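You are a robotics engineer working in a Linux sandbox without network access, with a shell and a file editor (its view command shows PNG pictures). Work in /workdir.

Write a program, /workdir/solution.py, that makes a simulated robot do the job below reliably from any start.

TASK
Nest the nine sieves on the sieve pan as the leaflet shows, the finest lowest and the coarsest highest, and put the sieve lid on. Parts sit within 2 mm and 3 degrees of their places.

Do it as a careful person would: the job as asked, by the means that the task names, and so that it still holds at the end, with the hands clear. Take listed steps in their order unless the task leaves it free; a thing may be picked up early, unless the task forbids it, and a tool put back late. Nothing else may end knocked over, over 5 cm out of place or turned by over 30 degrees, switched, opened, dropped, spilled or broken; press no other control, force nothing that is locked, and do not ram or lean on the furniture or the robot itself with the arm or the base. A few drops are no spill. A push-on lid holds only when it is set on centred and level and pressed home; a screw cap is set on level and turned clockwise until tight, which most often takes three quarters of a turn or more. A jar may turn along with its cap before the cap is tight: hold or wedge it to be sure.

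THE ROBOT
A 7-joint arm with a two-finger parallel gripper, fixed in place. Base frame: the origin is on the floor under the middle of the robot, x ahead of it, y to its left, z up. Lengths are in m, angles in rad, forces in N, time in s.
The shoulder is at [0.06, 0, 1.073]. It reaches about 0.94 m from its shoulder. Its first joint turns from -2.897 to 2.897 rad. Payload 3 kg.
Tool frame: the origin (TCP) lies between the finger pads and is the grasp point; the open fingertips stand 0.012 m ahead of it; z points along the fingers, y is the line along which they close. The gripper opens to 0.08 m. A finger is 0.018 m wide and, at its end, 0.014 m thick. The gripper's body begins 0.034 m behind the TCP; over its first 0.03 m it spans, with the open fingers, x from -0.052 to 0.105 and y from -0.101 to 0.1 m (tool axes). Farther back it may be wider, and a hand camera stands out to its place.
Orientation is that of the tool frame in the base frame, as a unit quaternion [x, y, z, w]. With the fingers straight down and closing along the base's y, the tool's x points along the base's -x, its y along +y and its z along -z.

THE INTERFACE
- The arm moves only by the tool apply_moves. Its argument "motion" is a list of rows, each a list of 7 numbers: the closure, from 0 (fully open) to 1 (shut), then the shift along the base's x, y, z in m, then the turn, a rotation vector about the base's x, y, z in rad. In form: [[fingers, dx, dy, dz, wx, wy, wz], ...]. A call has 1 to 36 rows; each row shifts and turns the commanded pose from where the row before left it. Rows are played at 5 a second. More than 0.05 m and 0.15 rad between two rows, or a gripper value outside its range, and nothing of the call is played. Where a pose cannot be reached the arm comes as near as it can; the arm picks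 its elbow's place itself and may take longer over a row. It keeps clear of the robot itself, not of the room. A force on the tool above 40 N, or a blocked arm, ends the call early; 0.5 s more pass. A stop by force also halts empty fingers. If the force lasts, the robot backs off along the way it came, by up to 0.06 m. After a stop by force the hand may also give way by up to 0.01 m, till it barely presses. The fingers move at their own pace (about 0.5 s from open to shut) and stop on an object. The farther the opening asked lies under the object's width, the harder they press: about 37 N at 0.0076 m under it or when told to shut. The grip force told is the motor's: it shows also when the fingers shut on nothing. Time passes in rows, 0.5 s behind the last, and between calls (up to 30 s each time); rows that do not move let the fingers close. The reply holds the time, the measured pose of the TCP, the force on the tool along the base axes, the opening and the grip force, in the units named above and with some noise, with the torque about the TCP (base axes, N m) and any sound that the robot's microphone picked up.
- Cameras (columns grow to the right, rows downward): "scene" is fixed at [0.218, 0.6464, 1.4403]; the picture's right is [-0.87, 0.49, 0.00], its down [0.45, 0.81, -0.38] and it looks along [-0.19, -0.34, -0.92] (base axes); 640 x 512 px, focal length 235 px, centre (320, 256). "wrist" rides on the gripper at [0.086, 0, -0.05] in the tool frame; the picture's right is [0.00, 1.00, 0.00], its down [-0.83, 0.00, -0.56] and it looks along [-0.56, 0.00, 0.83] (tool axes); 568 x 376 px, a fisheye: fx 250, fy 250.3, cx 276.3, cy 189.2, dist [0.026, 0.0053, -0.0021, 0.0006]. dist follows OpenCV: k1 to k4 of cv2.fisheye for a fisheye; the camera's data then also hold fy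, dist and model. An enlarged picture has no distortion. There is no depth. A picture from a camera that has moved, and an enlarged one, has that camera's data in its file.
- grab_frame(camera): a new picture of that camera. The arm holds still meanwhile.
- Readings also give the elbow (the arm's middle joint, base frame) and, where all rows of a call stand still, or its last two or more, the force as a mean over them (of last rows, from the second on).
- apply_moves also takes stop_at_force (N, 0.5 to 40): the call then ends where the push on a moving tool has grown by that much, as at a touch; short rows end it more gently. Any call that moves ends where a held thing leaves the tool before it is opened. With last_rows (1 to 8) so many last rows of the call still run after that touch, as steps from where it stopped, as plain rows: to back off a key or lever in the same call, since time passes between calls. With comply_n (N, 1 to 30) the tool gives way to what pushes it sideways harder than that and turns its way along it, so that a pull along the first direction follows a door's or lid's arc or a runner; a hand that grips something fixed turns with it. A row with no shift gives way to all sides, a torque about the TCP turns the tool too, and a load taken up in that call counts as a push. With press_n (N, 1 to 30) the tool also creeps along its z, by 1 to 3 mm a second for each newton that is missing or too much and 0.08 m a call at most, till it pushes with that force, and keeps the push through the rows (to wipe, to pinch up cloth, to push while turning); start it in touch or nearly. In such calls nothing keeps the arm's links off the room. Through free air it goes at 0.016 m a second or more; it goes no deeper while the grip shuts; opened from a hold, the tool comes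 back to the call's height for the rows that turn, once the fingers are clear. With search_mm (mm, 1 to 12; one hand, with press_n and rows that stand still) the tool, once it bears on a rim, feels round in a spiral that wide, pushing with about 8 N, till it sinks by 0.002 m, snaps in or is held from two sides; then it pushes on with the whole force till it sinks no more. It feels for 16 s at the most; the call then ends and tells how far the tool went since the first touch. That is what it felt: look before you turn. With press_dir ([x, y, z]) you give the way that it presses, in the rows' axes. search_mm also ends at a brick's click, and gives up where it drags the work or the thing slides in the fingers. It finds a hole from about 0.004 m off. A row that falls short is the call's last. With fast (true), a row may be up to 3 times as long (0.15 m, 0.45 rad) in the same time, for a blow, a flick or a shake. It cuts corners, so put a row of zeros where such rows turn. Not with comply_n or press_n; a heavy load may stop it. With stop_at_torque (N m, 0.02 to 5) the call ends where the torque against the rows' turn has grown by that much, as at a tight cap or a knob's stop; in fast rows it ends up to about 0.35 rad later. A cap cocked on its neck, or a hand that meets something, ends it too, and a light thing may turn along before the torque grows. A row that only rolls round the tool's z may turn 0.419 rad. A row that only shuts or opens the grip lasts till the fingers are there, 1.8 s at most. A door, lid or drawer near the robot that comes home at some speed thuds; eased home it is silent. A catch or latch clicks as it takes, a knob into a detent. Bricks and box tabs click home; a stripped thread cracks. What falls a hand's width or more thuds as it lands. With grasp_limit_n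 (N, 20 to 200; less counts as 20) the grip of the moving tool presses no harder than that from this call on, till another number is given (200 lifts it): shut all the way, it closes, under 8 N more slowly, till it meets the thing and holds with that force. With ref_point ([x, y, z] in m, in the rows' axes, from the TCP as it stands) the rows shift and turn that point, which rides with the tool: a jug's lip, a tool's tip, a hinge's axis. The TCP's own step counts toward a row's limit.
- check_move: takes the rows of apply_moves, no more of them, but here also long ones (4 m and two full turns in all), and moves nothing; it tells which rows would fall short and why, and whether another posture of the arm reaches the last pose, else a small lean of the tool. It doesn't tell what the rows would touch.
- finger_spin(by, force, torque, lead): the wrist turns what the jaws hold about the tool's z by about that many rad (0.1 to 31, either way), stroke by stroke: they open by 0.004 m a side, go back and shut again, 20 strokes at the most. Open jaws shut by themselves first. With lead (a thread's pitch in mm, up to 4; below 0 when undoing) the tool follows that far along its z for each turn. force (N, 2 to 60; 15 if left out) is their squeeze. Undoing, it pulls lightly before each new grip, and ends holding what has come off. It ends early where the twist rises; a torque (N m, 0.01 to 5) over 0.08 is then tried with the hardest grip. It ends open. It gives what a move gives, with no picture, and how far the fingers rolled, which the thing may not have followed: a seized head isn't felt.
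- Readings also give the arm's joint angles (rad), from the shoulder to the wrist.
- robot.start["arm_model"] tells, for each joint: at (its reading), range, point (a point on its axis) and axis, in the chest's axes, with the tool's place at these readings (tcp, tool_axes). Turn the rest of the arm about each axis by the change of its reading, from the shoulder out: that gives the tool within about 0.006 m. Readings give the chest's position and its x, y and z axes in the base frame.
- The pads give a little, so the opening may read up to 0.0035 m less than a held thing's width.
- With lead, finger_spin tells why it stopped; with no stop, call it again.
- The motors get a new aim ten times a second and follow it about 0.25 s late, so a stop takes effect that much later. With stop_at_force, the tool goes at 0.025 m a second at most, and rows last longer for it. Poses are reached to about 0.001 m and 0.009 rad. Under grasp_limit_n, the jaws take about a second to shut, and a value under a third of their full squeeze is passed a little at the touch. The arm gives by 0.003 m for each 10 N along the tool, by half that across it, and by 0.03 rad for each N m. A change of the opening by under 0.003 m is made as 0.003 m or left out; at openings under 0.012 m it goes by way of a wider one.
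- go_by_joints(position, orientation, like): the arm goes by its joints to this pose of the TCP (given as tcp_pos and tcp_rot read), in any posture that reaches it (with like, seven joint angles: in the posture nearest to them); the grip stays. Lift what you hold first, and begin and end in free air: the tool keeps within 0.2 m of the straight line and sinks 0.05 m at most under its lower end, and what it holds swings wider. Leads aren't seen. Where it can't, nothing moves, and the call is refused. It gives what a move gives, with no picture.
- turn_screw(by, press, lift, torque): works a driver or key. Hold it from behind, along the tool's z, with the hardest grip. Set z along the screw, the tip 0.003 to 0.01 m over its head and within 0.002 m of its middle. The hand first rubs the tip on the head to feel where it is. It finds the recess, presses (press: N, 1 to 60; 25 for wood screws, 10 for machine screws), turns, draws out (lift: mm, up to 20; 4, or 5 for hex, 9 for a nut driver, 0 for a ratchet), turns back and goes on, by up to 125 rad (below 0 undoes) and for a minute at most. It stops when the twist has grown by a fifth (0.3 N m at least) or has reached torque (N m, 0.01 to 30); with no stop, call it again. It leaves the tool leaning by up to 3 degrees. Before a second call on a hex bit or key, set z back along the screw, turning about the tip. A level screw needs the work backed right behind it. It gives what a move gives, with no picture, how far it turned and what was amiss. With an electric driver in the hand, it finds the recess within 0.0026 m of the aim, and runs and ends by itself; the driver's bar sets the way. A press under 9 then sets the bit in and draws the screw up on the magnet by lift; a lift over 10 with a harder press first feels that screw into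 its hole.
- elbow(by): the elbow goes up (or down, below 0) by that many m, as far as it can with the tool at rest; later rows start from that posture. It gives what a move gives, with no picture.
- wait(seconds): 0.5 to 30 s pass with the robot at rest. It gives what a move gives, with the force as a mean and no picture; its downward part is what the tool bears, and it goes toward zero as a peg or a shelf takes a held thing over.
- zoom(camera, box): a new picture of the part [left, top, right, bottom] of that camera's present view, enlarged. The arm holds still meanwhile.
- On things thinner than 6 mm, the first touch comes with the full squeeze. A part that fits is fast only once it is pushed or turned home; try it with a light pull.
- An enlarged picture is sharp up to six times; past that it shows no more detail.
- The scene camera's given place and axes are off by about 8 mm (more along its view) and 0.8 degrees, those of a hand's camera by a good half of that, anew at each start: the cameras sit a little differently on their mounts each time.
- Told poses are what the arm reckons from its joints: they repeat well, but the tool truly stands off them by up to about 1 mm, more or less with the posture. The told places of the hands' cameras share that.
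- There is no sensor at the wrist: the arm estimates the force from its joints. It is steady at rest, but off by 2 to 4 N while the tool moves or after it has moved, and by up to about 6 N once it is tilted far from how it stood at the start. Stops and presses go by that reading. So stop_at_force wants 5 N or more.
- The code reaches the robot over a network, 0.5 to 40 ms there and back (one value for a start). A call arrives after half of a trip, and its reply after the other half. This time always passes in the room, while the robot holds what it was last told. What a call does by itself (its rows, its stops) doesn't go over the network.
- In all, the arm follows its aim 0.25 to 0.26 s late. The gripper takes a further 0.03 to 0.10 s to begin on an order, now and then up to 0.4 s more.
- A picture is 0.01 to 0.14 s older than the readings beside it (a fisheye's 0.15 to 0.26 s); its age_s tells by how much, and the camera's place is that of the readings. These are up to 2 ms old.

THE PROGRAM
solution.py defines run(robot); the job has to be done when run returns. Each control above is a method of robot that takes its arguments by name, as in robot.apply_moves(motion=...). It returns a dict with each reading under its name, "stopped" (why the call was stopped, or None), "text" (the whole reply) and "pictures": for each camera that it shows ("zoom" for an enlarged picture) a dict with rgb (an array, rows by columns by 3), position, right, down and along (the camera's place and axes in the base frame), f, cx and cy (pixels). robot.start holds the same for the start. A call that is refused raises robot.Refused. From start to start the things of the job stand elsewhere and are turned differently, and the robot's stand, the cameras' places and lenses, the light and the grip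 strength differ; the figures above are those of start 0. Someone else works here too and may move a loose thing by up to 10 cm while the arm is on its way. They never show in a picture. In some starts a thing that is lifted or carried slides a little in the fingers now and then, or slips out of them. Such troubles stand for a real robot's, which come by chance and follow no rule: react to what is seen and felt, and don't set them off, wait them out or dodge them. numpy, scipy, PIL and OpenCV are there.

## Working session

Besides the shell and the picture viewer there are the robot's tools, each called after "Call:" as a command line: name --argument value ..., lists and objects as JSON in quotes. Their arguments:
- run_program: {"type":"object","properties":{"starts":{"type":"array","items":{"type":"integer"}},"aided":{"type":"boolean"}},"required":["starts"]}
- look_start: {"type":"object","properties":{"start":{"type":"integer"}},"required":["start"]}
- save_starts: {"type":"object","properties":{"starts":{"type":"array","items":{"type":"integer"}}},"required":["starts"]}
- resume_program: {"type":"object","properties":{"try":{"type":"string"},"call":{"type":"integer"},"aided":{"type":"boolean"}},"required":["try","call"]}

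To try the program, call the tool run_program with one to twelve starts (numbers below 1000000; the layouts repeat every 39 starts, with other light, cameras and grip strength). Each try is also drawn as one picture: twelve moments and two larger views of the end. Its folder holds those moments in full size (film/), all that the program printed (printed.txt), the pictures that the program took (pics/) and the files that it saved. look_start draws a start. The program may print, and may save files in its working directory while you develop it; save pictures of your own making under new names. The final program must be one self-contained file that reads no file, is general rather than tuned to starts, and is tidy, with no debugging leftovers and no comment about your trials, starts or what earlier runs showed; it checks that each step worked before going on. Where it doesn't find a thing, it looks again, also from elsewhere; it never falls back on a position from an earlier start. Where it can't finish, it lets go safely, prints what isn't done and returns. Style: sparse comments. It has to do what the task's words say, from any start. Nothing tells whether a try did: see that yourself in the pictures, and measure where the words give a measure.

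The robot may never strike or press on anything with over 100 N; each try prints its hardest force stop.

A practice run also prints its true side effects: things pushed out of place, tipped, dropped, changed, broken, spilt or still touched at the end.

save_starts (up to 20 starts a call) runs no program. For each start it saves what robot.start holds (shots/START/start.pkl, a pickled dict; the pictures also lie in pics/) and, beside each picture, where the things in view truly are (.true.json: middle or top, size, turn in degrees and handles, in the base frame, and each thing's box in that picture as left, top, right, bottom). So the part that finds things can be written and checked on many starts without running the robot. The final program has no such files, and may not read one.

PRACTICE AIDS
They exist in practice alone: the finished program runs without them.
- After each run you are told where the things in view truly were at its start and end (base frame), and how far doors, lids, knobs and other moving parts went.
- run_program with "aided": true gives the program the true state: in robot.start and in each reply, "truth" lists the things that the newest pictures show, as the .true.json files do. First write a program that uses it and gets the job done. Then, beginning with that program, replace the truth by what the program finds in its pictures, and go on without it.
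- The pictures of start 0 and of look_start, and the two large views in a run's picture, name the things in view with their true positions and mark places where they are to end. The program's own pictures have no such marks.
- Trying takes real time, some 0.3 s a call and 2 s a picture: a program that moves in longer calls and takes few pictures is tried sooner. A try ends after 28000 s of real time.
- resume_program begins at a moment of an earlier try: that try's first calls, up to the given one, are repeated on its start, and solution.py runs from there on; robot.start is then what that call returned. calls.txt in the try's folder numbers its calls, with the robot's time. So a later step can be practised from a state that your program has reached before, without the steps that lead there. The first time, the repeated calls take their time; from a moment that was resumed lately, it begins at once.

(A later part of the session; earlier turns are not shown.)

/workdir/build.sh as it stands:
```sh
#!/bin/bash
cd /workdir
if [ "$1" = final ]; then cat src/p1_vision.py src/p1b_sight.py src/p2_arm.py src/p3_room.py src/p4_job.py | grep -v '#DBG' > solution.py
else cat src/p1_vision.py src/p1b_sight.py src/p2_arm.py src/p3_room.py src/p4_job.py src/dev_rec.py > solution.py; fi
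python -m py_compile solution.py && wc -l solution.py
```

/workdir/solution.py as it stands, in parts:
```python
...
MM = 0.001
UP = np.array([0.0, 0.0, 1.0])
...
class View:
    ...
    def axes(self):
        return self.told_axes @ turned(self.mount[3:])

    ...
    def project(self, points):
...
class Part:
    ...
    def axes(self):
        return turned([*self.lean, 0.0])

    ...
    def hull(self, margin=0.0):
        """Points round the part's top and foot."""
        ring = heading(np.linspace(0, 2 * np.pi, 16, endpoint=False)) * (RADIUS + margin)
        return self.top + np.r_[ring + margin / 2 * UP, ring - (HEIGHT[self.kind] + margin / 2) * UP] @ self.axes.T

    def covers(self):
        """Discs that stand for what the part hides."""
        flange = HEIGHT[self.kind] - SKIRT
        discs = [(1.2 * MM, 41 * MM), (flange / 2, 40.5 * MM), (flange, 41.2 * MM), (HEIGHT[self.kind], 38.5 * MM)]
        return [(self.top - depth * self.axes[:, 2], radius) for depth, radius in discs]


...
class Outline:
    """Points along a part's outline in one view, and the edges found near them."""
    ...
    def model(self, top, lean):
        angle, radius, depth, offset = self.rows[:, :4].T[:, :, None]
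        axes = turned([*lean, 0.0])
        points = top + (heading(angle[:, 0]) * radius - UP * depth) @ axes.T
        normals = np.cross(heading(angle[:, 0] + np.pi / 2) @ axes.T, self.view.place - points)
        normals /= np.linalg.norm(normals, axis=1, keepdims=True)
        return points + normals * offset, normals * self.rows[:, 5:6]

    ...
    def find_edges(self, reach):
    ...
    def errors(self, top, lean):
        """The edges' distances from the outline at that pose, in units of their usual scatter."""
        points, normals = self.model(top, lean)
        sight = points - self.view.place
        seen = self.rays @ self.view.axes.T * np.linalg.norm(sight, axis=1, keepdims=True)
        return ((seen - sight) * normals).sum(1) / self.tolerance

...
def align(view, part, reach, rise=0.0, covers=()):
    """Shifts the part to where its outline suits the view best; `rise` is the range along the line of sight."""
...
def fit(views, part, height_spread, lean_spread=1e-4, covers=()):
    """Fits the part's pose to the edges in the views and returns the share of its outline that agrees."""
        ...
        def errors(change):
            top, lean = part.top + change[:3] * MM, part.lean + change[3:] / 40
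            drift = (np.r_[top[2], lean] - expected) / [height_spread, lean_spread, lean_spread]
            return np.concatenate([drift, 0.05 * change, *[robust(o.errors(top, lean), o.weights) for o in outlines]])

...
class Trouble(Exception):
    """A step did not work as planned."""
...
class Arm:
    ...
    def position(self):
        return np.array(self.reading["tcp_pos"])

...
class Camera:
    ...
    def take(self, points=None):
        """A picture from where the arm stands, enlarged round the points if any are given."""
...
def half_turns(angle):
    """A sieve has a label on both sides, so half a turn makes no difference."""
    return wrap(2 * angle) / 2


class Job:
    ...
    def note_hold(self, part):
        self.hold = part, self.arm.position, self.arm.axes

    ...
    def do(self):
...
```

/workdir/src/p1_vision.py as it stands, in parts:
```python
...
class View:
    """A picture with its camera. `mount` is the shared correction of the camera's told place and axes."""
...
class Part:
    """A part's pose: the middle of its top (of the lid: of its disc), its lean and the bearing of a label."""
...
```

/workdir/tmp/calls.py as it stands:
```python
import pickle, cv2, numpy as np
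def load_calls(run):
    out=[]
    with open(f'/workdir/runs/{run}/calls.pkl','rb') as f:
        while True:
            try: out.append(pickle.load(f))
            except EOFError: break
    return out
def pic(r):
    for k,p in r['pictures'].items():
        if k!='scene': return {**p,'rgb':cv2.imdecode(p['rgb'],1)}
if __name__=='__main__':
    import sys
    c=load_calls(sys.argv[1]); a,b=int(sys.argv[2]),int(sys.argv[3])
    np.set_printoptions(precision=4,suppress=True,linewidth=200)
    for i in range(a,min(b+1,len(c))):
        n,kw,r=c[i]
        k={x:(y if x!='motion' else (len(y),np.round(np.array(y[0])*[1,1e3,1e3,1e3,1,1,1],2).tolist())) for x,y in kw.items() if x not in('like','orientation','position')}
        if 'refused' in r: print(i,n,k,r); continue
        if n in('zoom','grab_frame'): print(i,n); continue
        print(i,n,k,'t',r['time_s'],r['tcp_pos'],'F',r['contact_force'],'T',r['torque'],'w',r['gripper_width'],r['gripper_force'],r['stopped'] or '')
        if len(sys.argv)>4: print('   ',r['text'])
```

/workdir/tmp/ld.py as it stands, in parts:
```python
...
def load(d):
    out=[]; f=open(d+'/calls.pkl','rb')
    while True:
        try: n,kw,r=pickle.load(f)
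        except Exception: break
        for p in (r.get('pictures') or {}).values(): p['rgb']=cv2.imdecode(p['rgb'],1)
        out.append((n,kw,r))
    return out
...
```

```bash
cd /workdir && python - <<'E'
import sys; sys.path.insert(0,'tmp')
from calls import *
c=load_calls('012_start8')
last={}
for i,(n,kw,r) in enumerate(c):
    for t in r.get('truth') or []:
        if any(k in t['name'] for k in('sieve pan','black s','pink s','purple s','blue s','teal s')):
            s=(t['centre'],t.get('foot_top_z'),t.get('tilt'),t['yaw'])
            if last.get(t['name'])!=s and abs(t['centre'][0]-.344)<.01: print(i,n,t['name'],s)
            last[t['name']]=s
E
cat start0/pics/000_scene.json | head -40; ls shots/0 shots/0/pics; python -c "
import json;d=json.load(open('/workdir/shots/0/pics/000_scene.true.json'));print(d if isinstance(d,dict) else d[:30])" | cut -c1-3000
```

```text
0 start sieve pan ([0.343, 0.385, 0.755], [0.74, 0.77], 0, 44.0)
121 go_by_joints black sieve ([0.34, 0.386, 0.816], [0.798, 0.833], 1, -138.0)
122 wait black sieve ([0.34, 0.386, 0.815], [0.798, 0.833], 1, -137.0)
124 apply_moves black sieve ([0.343, 0.385, 0.791], [0.774, 0.808], 1, -137.0)
125 wait black sieve ([0.342, 0.385, 0.791], [0.774, 0.809], 1, -137.0)
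127 apply_moves black sieve ([0.344, 0.385, 0.791], [0.774, 0.808], 1, -137.0)
130 apply_moves black sieve ([0.343, 0.385, 0.791], [0.774, 0.808], 1, -137.0)
133 apply_moves black sieve ([0.343, 0.384, 0.792], [0.774, 0.809], 1, -137.0)
134 wait black sieve ([0.343, 0.384, 0.791], [0.774, 0.809], 1, -137.0)
136 apply_moves black sieve ([0.344, 0.386, 0.791], [0.773, 0.808], 1, -137.0)
139 apply_moves black sieve ([0.343, 0.385, 0.791], [0.773, 0.808], 1, -136.0)
142 apply_moves black sieve ([0.344, 0.384, 0.78], [0.763, 0.796], 0, -136.0)
143 apply_moves black sieve ([0.344, 0.385, 0.779], [0.763, 0.796], 0, -136.0)
162 go_by_joints pink sieve ([0.344, 0.384, 0.841], [0.823, 0.86], 2, -135.0)
163 wait pink sieve ([0.344, 0.384, 0.842], [0.824, 0.86], 2, -135.0)
165 apply_moves pink sieve ([0.344, 0.386, 0.818], [0.801, 0.836], 1, -135.0)
168 apply_moves black sieve ([0.344, 0.386, 0.779], [0.763, 0.796], 0, -136.0)
168 apply_moves pink sieve ([0.343, 0.386, 0.807], [0.789, 0.824], 1, -135.0)
169 apply_moves pink sieve ([0.343, 0.386, 0.806], [0.789, 0.824], 1, -135.0)
185 go_by_joints purple sieve ([0.342, 0.388, 0.869], [0.851, 0.887], 1, -135.0)
186 wait purple sieve ([0.342, 0.387, 0.869], [0.851, 0.887], 1, -135.0)
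188 apply_moves purple sieve ([0.343, 0.388, 0.847], [0.829, 0.864], 1, -135.0)
189 wait purple sieve ([0.343, 0.388, 0.846], [0.828, 0.864], 1, -135.0)
191 apply_moves pink sieve ([0.344, 0.386, 0.807], [0.789, 0.824], 1, -135.0)
191 apply_moves purple sieve ([0.343, 0.388, 0.839], [0.822, 0.857], 1, -135.0)
192 apply_moves pink sieve ([0.344, 0.385, 0.805], [0.789, 0.822], 0, -136.0)
192 apply_moves purple sieve ([0.343, 0.385, 0.831], [0.815, 0.848], 0, -135.0)
207 go_by_joints blue sieve ([0.344, 0.382, 0.894], [0.876, 0.912], 1, -137.0)
208 wait blue sieve ([0.344, 0.382, 0.894], [0.876, 0.911], 1, -137.0)
210 apply_moves blue sieve ([0.345, 0.385, 0.87], [0.852, 0.887], 1, -137.0)
211 wait blue sieve ([0.345, 0.385, 0.869], [0.852, 0.887], 1, -137.0)
213 apply_moves blue sieve ([0.344, 0.385, 0.87], [0.852, 0.887], 1, -137.0)
214 wait blue sieve ([0.344, 0.385, 0.869], [0.852, 0.887], 1, -137.0)
216 apply_moves blue sieve ([0.344, 0.384, 0.869], [0.852, 0.886], 1, -137.0)
217 wait blue sieve ([0.344, 0.384, 0.869], [0.852, 0.887], 1, -137.0)
219 apply_moves blue sieve ([0.344, 0.385, 0.868], [0.85, 0.887], 2, -135.0)
220 wait blue sieve ([0.345, 0.384, 0.868], [0.851, 0.886], 1, -133.0)
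222 apply_moves blue sieve ([0.344, 0.386, 0.87], [0.852, 0.887], 1, -137.0)
223 wait blue sieve ([0.345, 0.385, 0.869], [0.852, 0.887], 1, -137.0)
225 apply_moves purple sieve ([0.344, 0.386, 0.831], [0.815, 0.848], 0, -136.0)
225 apply_moves blue sieve ([0.344, 0.385, 0.858], [0.841, 0.875], 1, -137.0)
226 apply_moves blue sieve ([0.344, 0.385, 0.857], [0.841, 0.874], 0, -137.0)
243 go_by_joints teal sieve ([0.345, 0.384, 0.919], [0.901, 0.937], 1, 39.0)
244 wait teal sieve ([0.346, 0.384, 0.92], [0.902, 0.937], 1, 38.0)
246 apply_moves teal sieve ([0.346, 0.384, 0.895], [0.877, 0.913], 2, 43.0)
247 wait teal sieve ([0.346, 0.384, 0.896], [0.878, 0.914], 1, 43.0)
249 apply_moves teal sieve ([0.345, 0.384, 0.896], [0.878, 0.913], 1, 43.0)
252 apply_moves teal sieve ([0.346, 0.385, 0.896], [0.879, 0.914], 1, 43.0)
255 apply_moves teal sieve ([0.345, 0.384, 0.895], [0.877, 0.914], 2, 42.0)
256 wait teal sieve ([0.345, 0.384, 0.896], [0.877, 0.914], 2, 42.0)
258 apply_moves black sieve ([0.344, 0.385, 0.779], [0.763, 0.796], 0, -136.0)
258 apply_moves purple sieve ([0.345, 0.385, 0.831], [0.815, 0.848], 0, -136.0)
258 apply_moves blue sieve ([0.345, 0.385, 0.857], [0.841, 0.874], 0, -138.0)
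258 apply_moves teal sieve ([0.346, 0.384, 0.885], [0.867, 0.902], 1, 42.0)
259 apply_moves teal sieve ([0.346, 0.384, 0.884], [0.867, 0.902], 1, 42.0)
{"position": [0.218, 0.6464, 1.4403], "right": [-0.873, 0.4877, 0.0], "down": [0.4501, 0.8058, -0.3847], "along": [-0.1876, -0.3359, -0.923], "f": 234.8, "cx": 320.0, "cy": 256.0, "age_s": 0.028}shots/0:
pics
start.pkl

shots/0/pics:
000_scene.json
000_scene.png
000_scene.true.json
000_wrist.json
000_wrist.png
000_wrist.true.json
{'time_s': 0.0, 'things': [{'name': 'sieve pan', 'centre': [0.233, 0.502, 0.755], 'size': [0.081, 0.08, 0.03], 'yaw': 167.0, 'tilt': 0, 'foot_top_z': [0.74, 0.77], 'box': [275, 296, 305, 326]}, {'name': 'black sieve', 'centre': [0.637, 0.249, 0.756], 'size': [0.081, 0.08, 0.033], 'yaw': -61.0, 'tilt': 0, 'foot_top_z': [0.74, 0.773], 'box': [105, 288, 142, 318]}, {'name': 'pink sieve', 'centre': [0.328, 0.399, 0.756], 'size': [0.081, 0.08, 0.033], 'yaw': 168.0, 'tilt': 0, 'foot_top_z': [0.74, 0.773], 'box': [229, 281, 260, 310]}, {'name': 'purple sieve', 'centre': [0.672, 0.408, 0.756], 'size': [0.081, 0.08, 0.033], 'yaw': 23.0, 'tilt': 0, 'foot_top_z': [0.74, 0.773], 'box': [102, 346, 142, 381]}, {'name': 'blue sieve', 'centre': [0.307, 0.821, 0.756], 'size': [0.081, 0.08, 0.033], 'yaw': 174.0, 'tilt': 0, 'foot_top_z': [0.74, 0.773], 'box': [306, 426, 341, 474]}, {'name': 'teal sieve', 'centre': [0.407, 0.285, 0.756], 'size': [0.081, 0.08, 0.033], 'yaw': 114.0, 'tilt': 0, 'foot_top_z': [0.74, 0.773], 'box': [190, 262, 221, 290]}, {'name': 'green sieve', 'centre': [0.333, 0.592, 0.756], 'size': [0.081, 0.08, 0.033], 'yaw': 58.0, 'tilt': 0, 'foot_top_z': [0.74, 0.773], 'box': [254, 344, 287, 378]}, {'name': 'yellow sieve', 'centre': [0.537, 0.449, 0.756], 'size': [0.081, 0.08, 0.033], 'yaw': -74.0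, 'tilt': 0, 'foot_top_z': [0.74, 0.773], 'box': [160, 334, 196, 367]}, {'name': 'orange sieve', 'centre': [0.163, 0.61, 0.756], 'size': [0.081, 0.08, 0.033], 'yaw': 115.0, 'tilt': 0, 'foot_top_z': [0.74, 0.773], 'box': [316, 317, 346, 349]}, {'name': 'red sieve', 'centre': [0.438, 0.535, 0.756], 'size': [0.081, 0.08, 0.033], 'yaw': 139.0, 'tilt': 0, 'foot_top_z': [0.74, 0.773], 'box': [208, 344, 243, 379]}, {'name': 'sieve lid', 'centre': [0.539, 0.194, 0.754], 'size': [0.081, 0.08, 0.029], 'yaw': 40.0, 'tilt': 0, 'foot_top_z': [0.74, 0.769], 'box': [142, 260, 170, 285]}]}
```

```bash
cd /workdir && cat > src/dev_rec.py <<'E'


import pickle as _pickle, time as _time, os as _os
np.set_printoptions(precision=2, suppress=True, linewidth=170)


def _load_calls(run):
    out = []
    with open(f"/workdir/runs/{run}/calls.pkl", "rb") as f:
        while True:
            try:
                out.append(_pickle.load(f))
            except EOFError:
                return out


def _decoded(r):
    if r.get("pictures"):
        r = {**r, "pictures": {k: {**p, "rgb": cv2.imdecode(p["rgb"], 1)} for k, p in r["pictures"].items()}}
    return r


class EndOfReplay(BaseException):
    pass


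class Recorder:
    def __init__(self, robot, past=(), record=True):
        self.robot, self.past = robot, past
        self.start = _decoded(past[0][2]) if past else robot.start
        self.Refused = robot.Refused if robot else ValueError
        self.file = open("calls.pkl", "wb") if record else None
        self.truth = {t["name"]: t for t in self.start.get("truth") or []}
        self.count = 0
        self.note("start", {}, self.start)

    def note(self, name, kw, reply):
        if not self.file:
            return
        r = dict(reply)
        if r.get("pictures"):
            r["pictures"] = {k: {**p, "rgb": cv2.imencode(".png", np.ascontiguousarray(p["rgb"]))[1]} for k, p in r["pictures"].items()}
        _pickle.dump((name, kw, r), self.file)
        self.file.flush()

    def __getattr__(self, name):
        def call(**kw):
            self.count += 1
            try:
                if self.count < len(self.past):
                    was, _, reply = self.past[self.count]
                    if was != name:
                        raise EndOfReplay(f"call {self.count}: {name} instead of {was}")
                    if "refused" in reply:
                        raise self.Refused(reply["refused"])
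                    reply = _decoded(reply)
                elif self.robot is None:
                    raise EndOfReplay("end")
                else:
                    reply = getattr(self.robot, name)(**kw)
            except self.Refused as e:
                self.note(name, kw, {"refused": str(e)})
                raise
            self.note(name, kw, reply)
            self.truth.update({t["name"]: t for t in reply.get("truth") or []})
            return reply
        return call


_log = None


def log(*a):
    global _log
    _log = _log or open("log.txt", "w")
    print(*a, file=_log, flush=True)


_robot = None


def dev_wrap(robot):
    global _robot
    if isinstance(robot, Recorder):
        _robot = robot
    elif robot.start["time_s"] > 1:
        run, count = open("/workdir/tmp/resume.txt").read().split()
        _robot = Recorder(robot, _load_calls(run)[:int(count) + 1])
    else:
        _robot = Recorder(robot)
    return _robot


def true_of(part):
    return _robot.truth.get("sieve " + part.name if part.kind != "sieve" else part.name + " sieve")


def dev_truth(part, label):
    t = true_of(part)
    if not t or "foot_top_z" not in t:
        return ""
    s = "| true %.0f-%.0f tilt %s err %s" % (*np.multiply(t["foot_top_z"], 1000), t["tilt"], ((part.top[:2] - t["centre"][:2]) * 1000).round(1))
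    return s + (" lab %.1f" % np.degrees(half_turns(label - np.radians(t["yaw"] - 90))) if label is not None else "")
E
cat > tmp/exp_clear.py <<'E'


def rel(job, tag):
    below = job.room.stack[-1]
    view = job.camera.take(np.r_[job.held.hull(8 * MM), below.hull(8 * MM)])
    held = job.held
    align(view, held, 3 * MM, 2 * MM)
    s = fit([view], held, 3 * MM, 0.05)
    job.note_hold(held)
    align(view, below, 3 * MM, 0.0, held.covers())
    s2 = fit([view], below, 0.7 * MM, covers=held.covers())
    skirt = held.top - 29 * MM * held.axes[:, 2]
    t, b = true_of(held), true_of(below)
    log(tag, "sup %.2f %.2f" % (s, s2), "skirt off", (skirt - below.top)[:2] / MM, "dz %.2f" % ((held.top - below.top)[2] / MM), "lean", np.degrees(held.lean), "tcp", job.arm.position / MM, "F", job.arm.reading["contact_force"], "| true", t["centre"], t["foot_top_z"], t["tilt"], b["centre"], b["foot_top_z"])


_glide = Arm.glide
_job = None
_init = Job.__init__
def init(self, robot):
    global _job
    _job = self
    _init(self, robot)
Job.__init__ = init
def glide(self, position, axes=None, step=0.02, **limits):
    if self.robot.count >= len(self.robot.past) - 1 and limits.get("stop_at_force") == 6 and not getattr(self, "busy", 0):
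        self.busy = 1
        experiment(_job)
        raise Trouble("experiment over")
    return _glide(self, position, axes, step, **limits)
Arm.glide = glide


def experiment(job):
    arm = job.arm
    rel(job, "start")
    p = arm.position.copy()
    for dz in (3, 5, 7):
        arm.glide(p - dz * MM * UP, None, 1 * MM)
        rel(job, f"down {dz}")
    p = p - 7 * MM * UP
    for d in ((3, 0), (-3, 0), (0, 0), (0, 3), (0, -3), (0, 0)):
        arm.glide(p + np.array([*d, 0]) * MM, None, 1 * MM)
        rel(job, f"side {d}")
    for dz in (2, 3, 4, 5, 6, 7):
        arm.glide(p - dz * MM * UP, None, 1 * MM)
        rel(job, f"down {7 + dz}")
    p = p - 4.5 * MM * UP
    for d in ((0, 0), (3, 0), (-3, 0), (0, 0), (0, 3), (0, -3), (0, 0)):
        arm.glide(p + np.array([*d, 0]) * MM, None, 1 * MM)
        rel(job, f"side {d}")
E
./build.sh; cat tmp/exp_clear.py >> solution.py; echo "012_start8 167" > tmp/resume.txt; sed -n 165,170p runs/012_start8/calls.txt | cut -c1-200
```

```text
1248 solution.py
165 136.6 s apply_moves
166 137.6 s wait
167 137.7 s zoom
168 141.5 s apply_moves
169 142.8 s apply_moves
170 143.9 s apply_moves
```

Call:
resume_program --try "012_start8" --call 167 --aided true

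```text
start 8: the program ran to its end; ended at 218 s after 67 calls; force stops 0; side effects: nest pink is still touched; picture: runs/013_start8/film.png
truly, at the start (base frame, m): sieve pan middle [0.343, 0.385, 0.755], turned 44.0 degrees; black sieve middle [0.588, 0.22, 0.756], turned 127.0 degrees; pink sieve middle [0.186, 0.385, 0.756], turned -33.0 degrees; purple sieve middle [0.529, 0.368, 0.756], turned -116.0 degrees; blue sieve middle [0.299, 0.709, 0.756], turned -112.0 degrees; teal sieve middle [0.434, 0.297, 0.756], turned 63.0 degrees; green sieve middle [0.396, 0.544, 0.756], turned -96.0 degrees; yellow sieve middle [0.282, 0.273, 0.756], turned -74.0 degrees; orange sieve middle [0.176, 0.58, 0.756], turned -114.0 degrees; red sieve middle [0.263, 0.486, 0.756], turned -48.0 degrees; sieve lid middle [0.519, 0.133, 0.754], turned -31.0 degrees
truly, at the end (base frame, m): sieve pan middle [0.344, 0.385, 0.755], turned 45.0 degrees; black sieve middle [0.344, 0.385, 0.779], turned -135.0 degrees; pink sieve middle [0.344, 0.386, 0.806], turned -135.0 degrees; purple sieve middle [0.529, 0.368, 0.756], turned -116.0 degrees; blue sieve middle [0.299, 0.709, 0.756], turned -112.0 degrees; green sieve middle [0.396, 0.544, 0.756], turned -96.0 degrees; yellow sieve middle [0.282, 0.273, 0.756], turned -74.0 degrees; orange sieve middle [0.176, 0.58, 0.756], turned -114.0 degrees; red sieve middle [0.436, 0.185, 0.756], turned -43.0 degrees; sieve lid middle [0.519, 0.133, 0.754], turned -31.0 degrees; sieve leaflet middle [0.68, 0.537, 0.873], turned -48.0 degrees
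Not done: experiment over
```

```bash
cd /workdir; sed -n '/^start sup/,$p' runs/013_start8/log.txt; ls runs/013_start8/pics | tail -30 | tr '\n' ' '
```

```text
start sup 0.93 0.95 skirt off [ 0.19 -0.01] dz 37.61 lean [-0.19  0.06] tcp [363.3 419.1 829.6] F [0.7, -2.2, -0.4] | true [0.344, 0.386, 0.818] [0.801, 0.836] 1 [0.344, 0.385, 0.779] [0.763, 0.796]
down 3 sup 0.92 0.95 skirt off [0.2 0.2] dz 34.87 lean [-0.09  0.03] tcp [363.2 419.1 826.7] F [0.7, -2.2, 0.1] | true [0.344, 0.386, 0.815] [0.798, 0.833] 1 [0.344, 0.385, 0.779] [0.763, 0.796]
down 5 sup 0.91 0.93 skirt off [0.23 0.16] dz 32.35 lean [-0.16 -0.04] tcp [363.2 419.1 824.2] F [1.2, -2.3, -0.5] | true [0.344, 0.386, 0.813] [0.795, 0.831] 1 [0.344, 0.385, 0.779] [0.763, 0.796]
down 7 sup 0.90 0.97 skirt off [ 0.27 -0.06] dz 31.02 lean [-0.26  0.03] tcp [363.2 419.1 823.1] F [1.1, -1.5, 0.1] | true [0.344, 0.386, 0.812] [0.794, 0.829] 1 [0.344, 0.385, 0.779] [0.763, 0.796]
side (3, 0) sup 0.90 0.98 skirt off [ 1.51 -0.77] dz 30.92 lean [-0.15  0.09] tcp [365.4 418.5 822.6] F [0.1, -1.3, -0.6] | true [0.346, 0.386, 0.811] [0.794, 0.829] 1 [0.345, 0.385, 0.779] [0.763, 0.796]
side (-3, 0) sup 0.89 0.95 skirt off [-0.91 -1.13] dz 30.22 lean [-0.27  0.02] tcp [361.3 419.4 822.1] F [1.0, -1.2, 0.1] | true [0.342, 0.386, 0.811] [0.793, 0.828] 1 [0.343, 0.386, 0.779] [0.763, 0.796]
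side (0, 0) sup 0.92 0.95 skirt off [ 1.22 -1.14] dz 30.88 lean [-0.14  0.05] tcp [363.5 419.1 822.9] F [-1.0, 0.1, -0.2] | true [0.344, 0.386, 0.812] [0.794, 0.829] 1 [0.343, 0.386, 0.779] [0.763, 0.796]
side (0, 3) sup 0.89 0.98 skirt off [0.38 0.05] dz 30.74 lean [-0.3   0.04] tcp [363.7 422.  822.8] F [-0.3, -0.6, -0.4] | true [0.344, 0.389, 0.811] [0.794, 0.829] 1 [0.344, 0.387, 0.779] [0.763, 0.796]
side (0, -3) sup 0.88 0.92 skirt off [-0.22 -2.6 ] dz 30.30 lean [-0.25 -0.02] tcp [362.7 416.9 822.5] F [1.0, -0.3, -0.3] | true [0.343, 0.384, 0.811] [0.793, 0.829] 1 [0.344, 0.385, 0.779] [0.763, 0.796]
side (0, 0) sup 0.92 0.97 skirt off [ 0.53 -1.16] dz 30.45 lean [-0.17 -0.03] tcp [363.3 418.3 822.6] F [1.1, 0.3, -1.6] | true [0.344, 0.385, 0.811] [0.794, 0.829] 1 [0.344, 0.385, 0.779] [0.763, 0.796]
down 9 sup 0.89 0.98 skirt off [ 0.24 -1.12] dz 28.80 lean [-0.24  0.09] tcp [363.4 419.2 820.9] F [0.2, 0.0, -1.1] | true [0.344, 0.386, 0.809] [0.792, 0.827] 1 [0.344, 0.386, 0.779] [0.763, 0.796]
down 10 sup 0.89 0.98 skirt off [ 0.27 -0.86] dz 27.76 lean [-0.18  0.03] tcp [363.3 419.5 819.6] F [0.2, 0.1, -1.0] | true [0.344, 0.387, 0.808] [0.791, 0.826] 1 [0.344, 0.386, 0.779] [0.763, 0.796]
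down 11 sup 0.90 0.98 skirt off [ 0.62 -1.75] dz 26.52 lean [-0.16 -0.09] tcp [363.7 418.6 818.3] F [-0.8, -0.7, -1.6] | true [0.344, 0.386, 0.807] [0.789, 0.825] 1 [0.344, 0.386, 0.779] [0.763, 0.796]
down 12 sup 0.91 0.97 skirt off [ 0.32 -0.88] dz 26.23 lean [-0.18 -0.08] tcp [363.4 419.4 818. ] F [-0.7, -0.9, -2.3] | true [0.344, 0.387, 0.807] [0.789, 0.824] 1 [0.344, 0.386, 0.779] [0.763, 0.796]
down 13 sup 0.87 0.95 skirt off [ 0.2  -1.43] dz 25.46 lean [-0.68  0.13] tcp [363.2 419.  817.2] F [-0.2, -1.0, 0.2] | true [0.344, 0.386, 0.806] [0.789, 0.823] 1 [0.344, 0.386, 0.779] [0.763, 0.796]
down 14 sup 0.88 1.00 skirt off [ 0.18 -1.54] dz 24.85 lean [-1.28  0.28] tcp [363.3 419.2 816.2] F [0.4, -1.0, 2.8] | true [0.344, 0.386, 0.806] [0.789, 0.822] 0 [0.344, 0.386, 0.78] [0.763, 0.796]
side (0, 0) sup 0.90 0.97 skirt off [ 0.21 -1.48] dz 25.41 lean [-0.78  0.09] tcp [363.1 418.9 816.9] F [0.1, -1.0, 0.7] | true [0.344, 0.386, 0.806] [0.789, 0.823] 1 [0.344, 0.386, 0.779] [0.763, 0.796]
side (3, 0) sup 0.89 1.00 skirt off [ 0.67 -1.64] dz 25.78 lean [-0.33  0.01] tcp [366.2 418.5 817.7] F [0.6, -1.2, -0.7] | true [0.347, 0.386, 0.806] [0.789, 0.824] 1 [0.346, 0.386, 0.779] [0.763, 0.796]
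side (-3, 0) sup 0.91 0.98 skirt off [-0.55 -1.2 ] dz 27.08 lean [-0.28 -0.07] tcp [360.5 419.4 818.9] F [1.5, 0.4, -1.2] | true [0.341, 0.387, 0.807] [0.79, 0.825] 1 [0.342, 0.386, 0.779] [0.763, 0.796]
side (0, 0) sup 0.90 1.00 skirt off [ 0.63 -1.79] dz 25.74 lean [-0.34  0.05] tcp [363.2 418.9 817.6] F [0.2, 0.6, 0.1] | true [0.344, 0.386, 0.806] [0.789, 0.824] 1 [0.343, 0.386, 0.779] [0.763, 0.796]
side (0, 3) sup 0.90 0.98 skirt off [ 0.37 -0.84] dz 26.17 lean [-0.34 -0.05] tcp [363.2 422.3 817.9] F [0.5, -0.5, -1.6] | true [0.344, 0.389, 0.807] [0.789, 0.824] 1 [0.344, 0.389, 0.779] [0.763, 0.796]
side (0, -3) sup 0.88 0.94 skirt off [ 0.16 -2.29] dz 25.95 lean [-0.26 -0.06] tcp [363.  416.1 818.1] F [0.8, -1.0, -1.4] | true [0.344, 0.383, 0.807] [0.789, 0.824] 1 [0.344, 0.384, 0.779] [0.763, 0.796]
side (0, 0) sup 0.89 0.97 skirt off [ 0.17 -1.1 ] dz 25.96 lean [-0.23 -0.08] tcp [363.5 418.5 817.8] F [1.0, -1.1, -0.8] | true [0.344, 0.386, 0.806] [0.789, 0.824] 1 [0.344, 0.385, 0.779] [0.763, 0.796]
TROUBLE experiment over call 234
216_zoom.json 216_zoom.png 219_zoom.json 219_zoom.png 222_zoom.json 222_zoom.png 225_zoom.json 225_zoom.png 229_zoom.json 229_zoom.png 232_zoom.json 232_zoom.png 235_zoom.json 235_zoom.png 238_zoom.json 238_zoom.png 241_zoom.json 241_zoom.png 245_zoom.json 245_zoom.png 248_zoom.json 248_zoom.png 251_zoom.json 251_zoom.png 254_zoom.json 254_zoom.png 257_zoom.json 257_zoom.png 261_zoom.json 261_zoom.png 
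```

```bash
cd /workdir && cat tmp/vis.py; cat > tmp/replay.py <<'E'
import sys, os, importlib.util, numpy as np, cv2
sys.path.insert(0,'/workdir/tmp')
def load(path='/workdir/solution.py'):
    spec=importlib.util.spec_from_file_location('sol',path); S=importlib.util.module_from_spec(spec); spec.loader.exec_module(S); return S
def replay(S, run, upto=None, quiet=True):
    os.makedirs('/tmp/rp',exist_ok=True); os.chdir('/tmp/rp'); S._log=open('/tmp/rp/log.txt','w')
    past=S._load_calls(run)
    rec=S.Recorder(None, past[:None if upto is None else upto+1], record=False)
    S.dev_wrap(rec)
    job=S.Job(rec)
    try: job.do()
    except S.EndOfReplay as e: print('replay ended:',e)
    except S.Trouble as e: print('trouble',e)
    os.chdir('/workdir')
    return job,past
def overlay(S, view, parts, scale=1.0):
    im=np.clip(view.rgb,0,255).astype(np.uint8)
    im=cv2.resize(im,None,fx=scale,fy=scale,interpolation=cv2.INTER_CUBIC)
    for part,covers in parts:
        o=S.Outline(view,part,covers)
        if not len(o.rows): continue
        o.find_edges(0.8e-3); e=o.errors(part.top,part.lean)
        px=view.project(o.model(part.top,part.lean)[0])
        for p,ee,w in zip(px,e,o.weights):
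            cv2.circle(im,tuple(np.round(((p+.5)*scale-.5)*8).astype(int)),12,(0,255,0) if abs(ee)<2.5 and w>0 else (255,0,0),-1,cv2.LINE_AA,3)
    return im
def save(name, ims, cols=2):
    h=max(i.shape[0] for i in ims); w=max(i.shape[1] for i in ims)
    rows=-(-len(ims)//cols); out=np.zeros((rows*h,cols*w,3),np.uint8)
    for k,i in enumerate(ims): out[k//cols*h:k//cols*h+i.shape[0],k%cols*w:k%cols*w+i.shape[1]]=i
    cv2.imwrite('/workdir/tmp/'+name,out[...,::-1])
E
./build.sh; cat > tmp/t1.py <<'E'
from replay import *
import copy,pickle
S=load(); got=[]
orig=S.Job.check_hold
def ch(self,view):
    before=self.held
    orig(self,view); got.append((S._robot.count,view,before,self.held,self.arm.position,self.arm.axes))
S.Job.check_hold=ch
job,past=replay(S,'012_start8')
print([g[0] for g in got])
sel=[g for g in got if g[0] in (120,123,161,164)] or got[2:6]
print([g[0] for g in sel])
save('a.png',[overlay(S,g[1],[(g[3],())]) for g in sel])
E
cd tmp && time python t1.py
```

```text
def draw(view,part,covers=(),im=None):
    if im is None: im=view.rgb[:,:,::-1].astype('u1').copy()
    o=Outline(view,part,covers); o.find_edges(0.5*MM)
    P,N=o.model(part.top,part.lean)
    for p,q,w in zip(view.project(P),view.project(o.rays@view.axes.T+view.place),o.weights):
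        cv2.circle(im,tuple((p*16).astype(int)),24,(0,255,0),-1,16,4)
        if w>0: cv2.circle(im,tuple((q*16).astype(int)),16,(255,0,255),-1,16,4)
    return im
def ringres(view,part,covers=()):
    o=Outline(view,part,covers); o.find_edges(0.6*MM); e=o.errors(part.top,part.lean)*o.tolerance/MM
    out=[]
    for r in OUTLINES[part.kind]:
        m=np.isclose(o.rows[:,1],r[0]*MM)&np.isclose(o.rows[:,2],r[1]*MM)&np.isclose(o.rows[:,3],r[2]*MM)&((o.rows[:,4]>0)==r[4])&(o.weights>0)
        out.append(np.median(e[m]) if m.any() else np.nan)
    return np.array(out)
def sheet(ims,name,n=3,size=None):
    ims=[cv2.resize(i,size,interpolation=cv2.INTER_AREA) if size else i for i in ims]
    while len(ims)%n: ims.append(ims[0]*0)
    cv2.imwrite(name,np.vstack([np.hstack(ims[i:i+n]) for i in range(0,len(ims),n)]))
import pickle,time
np.set_printoptions(precision=2,suppress=True,linewidth=170)
1248 solution.py
trouble the green sieve is not in the fingers
[98, 102, 120, 123, 126, 129, 132, 135, 138, 141, 160, 164, 167, 183, 187, 190, 206, 209, 212, 215, 218, 221, 224, 241, 245, 248, 251, 254, 257]
[120, 123, 164]
real	0m27.114s
user	0m28.706s
sys	0m1.049s
```

```bash
cd /workdir && sed -i 's/(120,123,161,164)/(120,123,160,164)/' tmp/t1.py && cd tmp && python t1.py
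```

```text
trouble the green sieve is not in the fingers
[98, 102, 120, 123, 126, 129, 132, 135, 138, 141, 160, 164, 167, 183, 187, 190, 206, 209, 212, 215, 218, 221, 224, 241, 245, 248, 251, 254, 257]
[120, 123, 160, 164]
```

View /workdir/tmp/a.png

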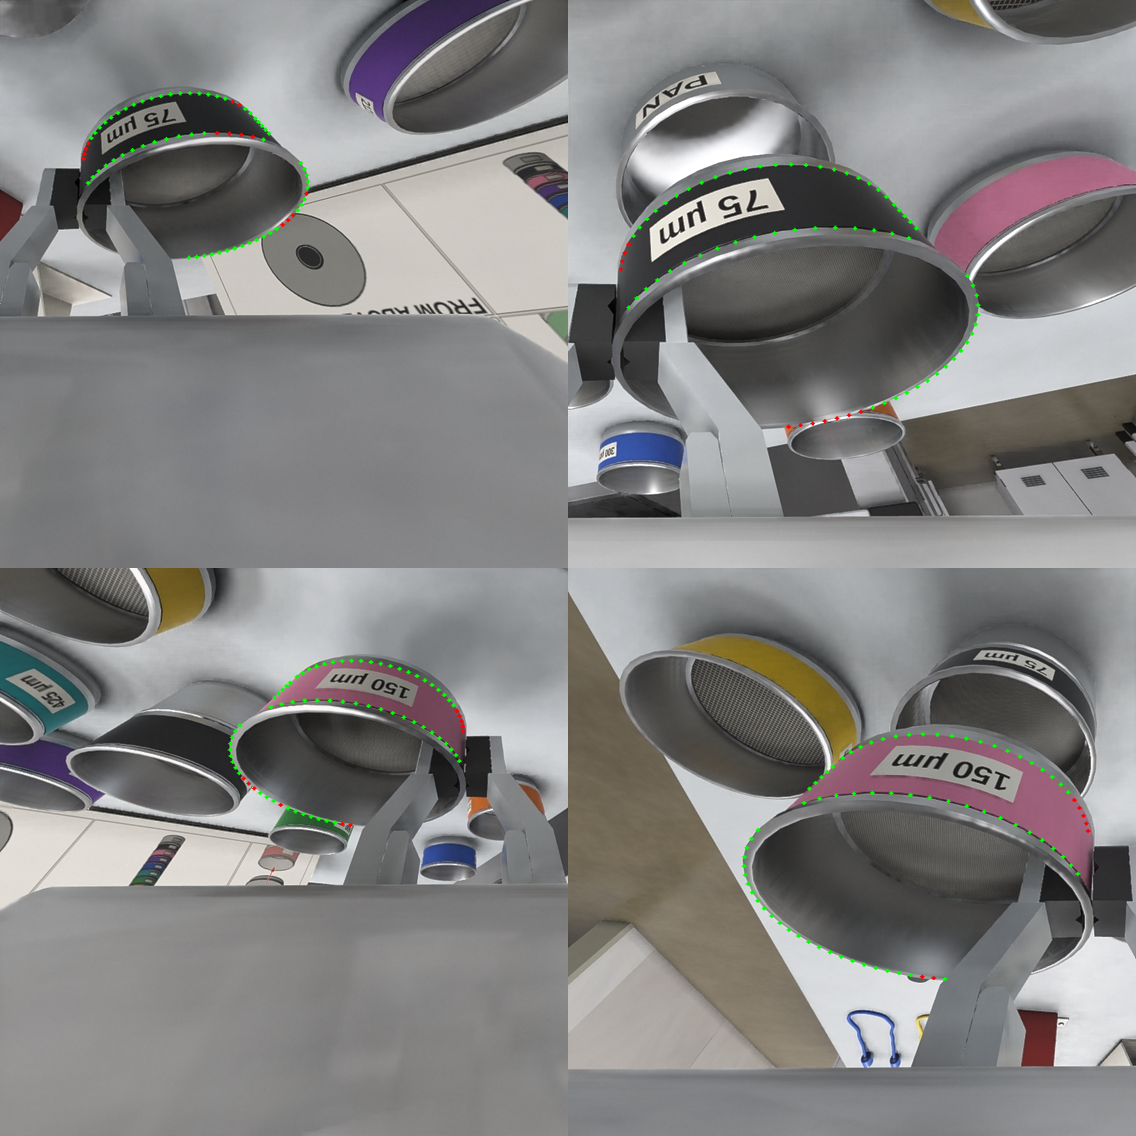

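```bash
cd /workdir/tmp && cat > t2.py <<'E'
from replay import *
import copy,pickle
S=load(); got=[]
orig=S.Job.check_hold
def ch(self,view):
    before=self.held
    orig(self,view); got.append((S._robot.count,view.picture,view.mount.copy(),view.covers,self.held.name,self.held.top,self.held.lean,self.arm.position,self.arm.axes,dict(S._robot.truth)))
S.Job.check_hold=ch
job,past=replay(S,'012_start8')
pickle.dump(got,open('tmp/held12.pkl','wb'))
for g in got:
    if g[0] in(164,167,209): print({k:v for k,v in g[1].items() if k!='rgb'}, g[1]['rgb'].shape); print([ (i,c[1]) for i,c in enumerate(past) if i==g[0]])
print({k:v for k,v in past[0][2]['pictures']['wrist'].items() if k!='rgb'})
g=[g for g in got if g[0]==167][0]
cv2.imwrite('tmp/a.png',cv2.resize(g[1]['rgb'],None,fx=2,fy=2,interpolation=cv2.INTER_CUBIC)[...,::-1])
E
python t2.py
```

```text
trouble the green sieve is not in the fingers
{'position': array([0.29, 0.46, 0.9 ]), 'right': array([0.49, 0.87, 0.01]), 'down': array([ 0.72, -0.42,  0.55]), 'along': array([ 0.49, -0.26, -0.83]), 'f': 328.5, 'cx': 537.6, 'cy': 167.8, 'age_s': 0.233} (568, 568, 3)
[(164, {'camera': 'wrist', 'box': [43, 106, 296, 359]})]
{'position': array([0.29, 0.46, 0.88]), 'right': array([0.49, 0.87, 0.01]), 'down': array([ 0.72, -0.41,  0.56]), 'along': array([ 0.49, -0.27, -0.83]), 'f': 342.5, 'cx': 558.7, 'cy': 150.7, 'age_s': 0.211} (568, 568, 3)
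[(167, {'camera': 'wrist', 'box': [43, 119, 282, 358]})]
{'position': array([0.4 , 0.31, 0.96]), 'right': array([-0.95, -0.31, -0.02]), 'down': array([-0.26,  0.79,  0.55]), 'along': array([-0.15,  0.53, -0.84]), 'f': 357.1, 'cx': 57.6, 'cy': 159.3, 'age_s': 0.234} (568, 568, 3)
[(209, {'camera': 'wrist', 'box': [242, 110, 493, 361]})]
{'position': array([-0.09,  0.42,  1.05]), 'right': array([ 0.,  1., -0.]), 'down': array([ 0.83, -0.  ,  0.56]), 'along': array([ 0.56, -0.  , -0.83]), 'f': 250.0, 'cx': 276.3, 'cy': 189.2, 'fy': 250.3, 'dist': array([ 0.03,  0.01, -0.  ,  0.  ]), 'model': 'fisheye', 'age_s': 0.214}
```

View /workdir/tmp/a.png

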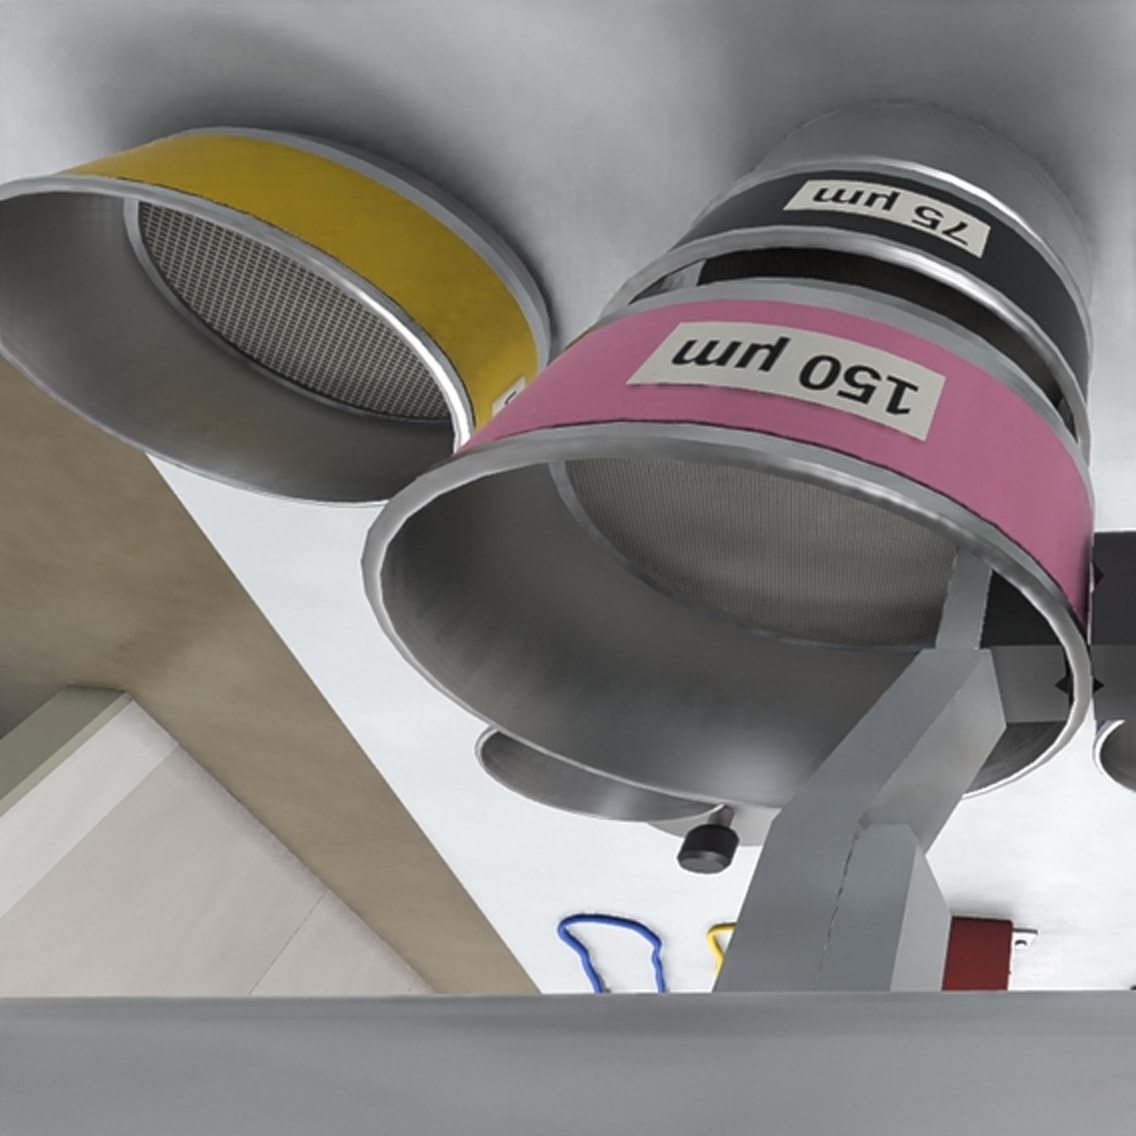

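```bash
cd /workdir/tmp && cat > t3.py <<'E'
from replay import *
import copy,pickle
S=load(); MM=S.MM
got=pickle.load(open('held12.pkl','rb'))
def covers(position, axes, opening):
    discs = [((0, y, -34), 35) for y in range(-90, 91, 15)]
    for z, outwards, radius in S.FINGER:
        discs += [((x, side * (opening / MM / 2 + outwards+0.5), z), radius - 2) for side in (-1, 1) for x in (-3,3)]
    return [(position + axes @ middle * MM, radius * MM) for middle, radius in discs]
ims=[]
for n,pic,mount,cov,name,top,lean,pos,axes,truth in got:
    v=S.View(pic,mount); v.covers=covers(pos,axes,0.003)
    out=[]
    for dy in (-2,0,2):
        p=S.Part(name,top+axes[:,1]*dy*MM); p.lean=lean.copy()
        S.fit([v],p,3*MM,0.05); s=S.fit([v],p,3*MM,0.05)
        o=S.Outline(v,p); o.find_edges(.5*MM); e=o.errors(p.top,p.lean)
        out.append('%s %s s%.2f rms %.2f'%((p.top-pos)@axes/MM, p.axes[:,2]@axes[:,:2]*57.3, s, np.sqrt(np.mean(np.minimum(e*e,9)))))
    t=truth[name+' sieve']
    print(n,name,*out,t['foot_top_z'])
    if n in(141,167,190,224): ims.append(overlay(S,v,[(p,())]))
save('a.png',ims)
E
python t3.py
```

```text
98 red [ 1.22 36.58 -7.44] [ 0.71 -0.73] s0.87 rms 1.55 [ 1.22 36.58 -7.44] [ 0.71 -0.73] s0.87 rms 1.55 [ 1.17 36.61 -7.27] [ 0.53 -0.6 ] s0.89 rms 1.54 [0.789, 0.823]
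102 red [ 0.99 36.65 -6.59] [-0.19 -0.13] s0.83 rms 1.65 [-0.27 37.71 -5.22] [-0.3  -1.27] s0.81 rms 1.44 [-0.27 37.72 -5.22] [-0.3  -1.27] s0.81 rms 1.44 [0.791, 0.826]
120 black [ 1.49 36.52 -7.63] [-0.92  0.09] s0.77 rms 1.56 [ 1.49 36.52 -7.63] [-0.92  0.09] s0.77 rms 1.56 [ 1.49 36.52 -7.63] [-0.92  0.1 ] s0.78 rms 1.56 [0.79, 0.824]
123 black [ 0.72 39.41 -7.79] [0.53 0.2 ] s0.93 rms 1.44 [ 0.72 39.41 -7.79] [0.53 0.2 ] s0.93 rms 1.44 [ 0.72 39.41 -7.79] [0.53 0.2 ] s0.93 rms 1.43 [0.798, 0.833]
126 black [ 0.75 39.75 -7.77] [0.36 0.19] s0.89 rms 1.38 [ 0.75 39.75 -7.77] [0.36 0.19] s0.89 rms 1.38 [ 0.75 39.75 -7.77] [0.36 0.19] s0.89 rms 1.38 [0.774, 0.809]
129 black [ 0.73 39.06 -7.46] [0.33 0.38] s0.89 rms 1.41 [ 0.73 39.06 -7.46] [0.33 0.38] s0.89 rms 1.41 [ 0.73 39.06 -7.46] [0.32 0.37] s0.89 rms 1.40 [0.774, 0.808]
132 black [ 0.91 39.54 -7.35] [0.35 0.34] s0.87 rms 1.43 [ 0.91 39.54 -7.35] [0.35 0.34] s0.87 rms 1.43 [ 0.91 39.54 -7.35] [0.35 0.34] s0.87 rms 1.43 [0.774, 0.808]
135 black [ 1.26 39.21 -8.51] [ 1.02 -0.04] s0.80 rms 1.73 [ 0.98 39.34 -7.75] [0.33 0.36] s0.90 rms 1.35 [ 0.98 39.34 -7.75] [0.32 0.35] s0.90 rms 1.35 [0.774, 0.809]
138 black [ 0.82 39.12 -7.76] [0.32 0.18] s0.86 rms 1.44 [ 0.82 39.12 -7.76] [0.32 0.18] s0.86 rms 1.44 [ 0.82 39.12 -7.76] [0.32 0.17] s0.86 rms 1.44 [0.773, 0.808]
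141 black [ 0.67 39.5  -7.49] [0.32 0.29] s0.90 rms 1.38 [ 0.67 39.5  -7.49] [0.32 0.29] s0.90 rms 1.38 [ 0.67 39.5  -7.49] [0.32 0.29] s0.90 rms 1.38 [0.773, 0.808]
160 pink [  1.27 -39.9   -6.01] [0.36 0.67] s0.83 rms 1.49 [  1.27 -39.89  -6.02] [0.36 0.66] s0.81 rms 1.49 [  1.27 -39.9   -6.02] [0.36 0.67] s0.83 rms 1.48 [0.789, 0.824]
164 pink [  0.47 -43.26  -5.73] [0.11 0.55] s0.88 rms 1.30 [  0.47 -43.26  -5.73] [0.11 0.55] s0.88 rms 1.30 [  0.47 -43.26  -5.73] [0.11 0.55] s0.88 rms 1.30 [0.824, 0.86]
167 pink [  0.41 -42.84  -6.15] [0.25 0.54] s0.89 rms 1.27 [  0.44 -42.81  -6.18] [0.26 0.52] s0.88 rms 1.27 [  0.44 -42.81  -6.19] [0.26 0.51] s0.88 rms 1.27 [0.801, 0.836]
183 purple [ -0.18 -42.19  -5.11] [0.44 1.16] s0.82 rms 1.54 [ -0.17 -42.19  -5.11] [0.44 1.16] s0.82 rms 1.54 [ -0.17 -42.19  -5.11] [0.45 1.16] s0.82 rms 1.54 [0.79, 0.823]
187 purple [ -0.79 -42.96  -5.09] [0.21 1.17] s0.91 rms 1.22 [ -0.82 -42.99  -5.06] [0.22 1.19] s0.91 rms 1.22 [ -0.82 -42.99  -5.06] [0.22 1.19] s0.91 rms 1.22 [0.851, 0.887]
190 purple [ -0.58 -42.89  -4.94] [0.26 1.15] s0.87 rms 1.44 [ -0.58 -42.89  -4.94] [0.26 1.14] s0.87 rms 1.44 [ -0.58 -42.89  -4.94] [0.26 1.15] s0.87 rms 1.44 [0.828, 0.864]
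206 blue [-1.3  39.6  -6.27] [ 0.97 -0.37] s0.92 rms 1.45 [-1.31 39.6  -6.27] [ 0.97 -0.38] s0.92 rms 1.45 [-1.31 39.6  -6.26] [ 0.97 -0.38] s0.92 rms 1.41 [0.789, 0.822]
209 blue [-0.31 39.64 -5.95] [ 0.85 -0.2 ] s0.93 rms 1.35 [-0.32 39.64 -5.94] [ 0.85 -0.21] s0.93 rms 1.35 [-0.32 39.65 -5.94] [ 0.85 -0.21] s0.93 rms 1.35 [0.876, 0.911]
212 blue [-0.19 39.43 -5.82] [ 0.77 -0.23] s0.90 rms 1.33 [-0.19 39.42 -5.82] [ 0.77 -0.23] s0.91 rms 1.33 [-0.2  39.43 -5.82] [ 0.77 -0.23] s0.90 rms 1.34 [0.852, 0.887]
215 blue [ 0.07 39.61 -6.03] [ 0.74 -0.13] s0.90 rms 1.35 [ 0.07 39.61 -6.03] [ 0.74 -0.13] s0.90 rms 1.35 [ 0.06 39.61 -6.02] [ 0.74 -0.14] s0.91 rms 1.35 [0.852, 0.887]
218 blue [-0.28 39.47 -6.28] [ 0.75 -0.13] s0.90 rms 1.34 [-0.28 39.47 -6.28] [ 0.76 -0.13] s0.90 rms 1.34 [-0.28 39.46 -6.28] [ 0.75 -0.13] s0.90 rms 1.34 [0.852, 0.887]
221 blue [ 0.76 39.47 -5.84] [ 0.77 -0.27] s0.89 rms 1.39 [ 0.76 39.47 -5.84] [ 0.77 -0.27] s0.88 rms 1.39 [ 0.76 39.47 -5.83] [ 0.77 -0.27] s0.89 rms 1.39 [0.851, 0.886]
224 blue [ 0.89 39.39 -5.9 ] [ 0.76 -0.06] s0.87 rms 1.40 [ 0.65 39.6  -5.65] [ 0.83 -0.32] s0.85 rms 1.45 [ 0.64 39.61 -5.64] [ 0.83 -0.33] s0.87 rms 1.45 [0.852, 0.887]
241 teal [ 0.95 39.7  -7.48] [ 1.04 -0.13] s0.94 rms 1.40 [ 1.01 39.67 -7.65] [ 1.23 -0.25] s0.89 rms 1.48 [ 0.94 39.71 -7.44] [ 0.99 -0.13] s0.93 rms 1.35 [0.791, 0.825]
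245 teal [ 0.43 39.63 -6.09] [ 0.34 -0.54] s0.87 rms 1.43 [ 0.44 39.63 -6.1 ] [ 0.34 -0.53] s0.87 rms 1.43 [ 0.44 39.62 -6.11] [ 0.34 -0.53] s0.87 rms 1.43 [0.902, 0.937]
248 teal [-0.01 39.55 -6.45] [ 0.38 -0.62] s0.85 rms 1.44 [-0.02 39.55 -6.45] [ 0.38 -0.62] s0.85 rms 1.43 [-0.02 39.55 -6.45] [ 0.38 -0.62] s0.85 rms 1.43 [0.878, 0.914]
251 teal [-0.04 39.93 -6.27] [ 0.44 -0.79] s0.89 rms 1.37 [-0.04 39.92 -6.27] [ 0.43 -0.79] s0.89 rms 1.38 [-0.04 39.92 -6.27] [ 0.44 -0.78] s0.89 rms 1.38 [0.878, 0.913]
254 teal [ 0.36 39.76 -6.42] [ 0.34 -0.5 ] s0.85 rms 1.47 [ 0.36 39.76 -6.43] [ 0.34 -0.5 ] s0.85 rms 1.47 [ 0.35 39.77 -6.41] [ 0.34 -0.51] s0.85 rms 1.47 [0.879, 0.914]
257 teal [ 0.1  39.76 -6.17] [ 0.43 -0.65] s0.87 rms 1.39 [ 0.1  39.76 -6.17] [ 0.43 -0.65] s0.87 rms 1.39 [ 0.1  39.76 -6.17] [ 0.43 -0.65] s0.87 rms 1.39 [0.877, 0.914]
```

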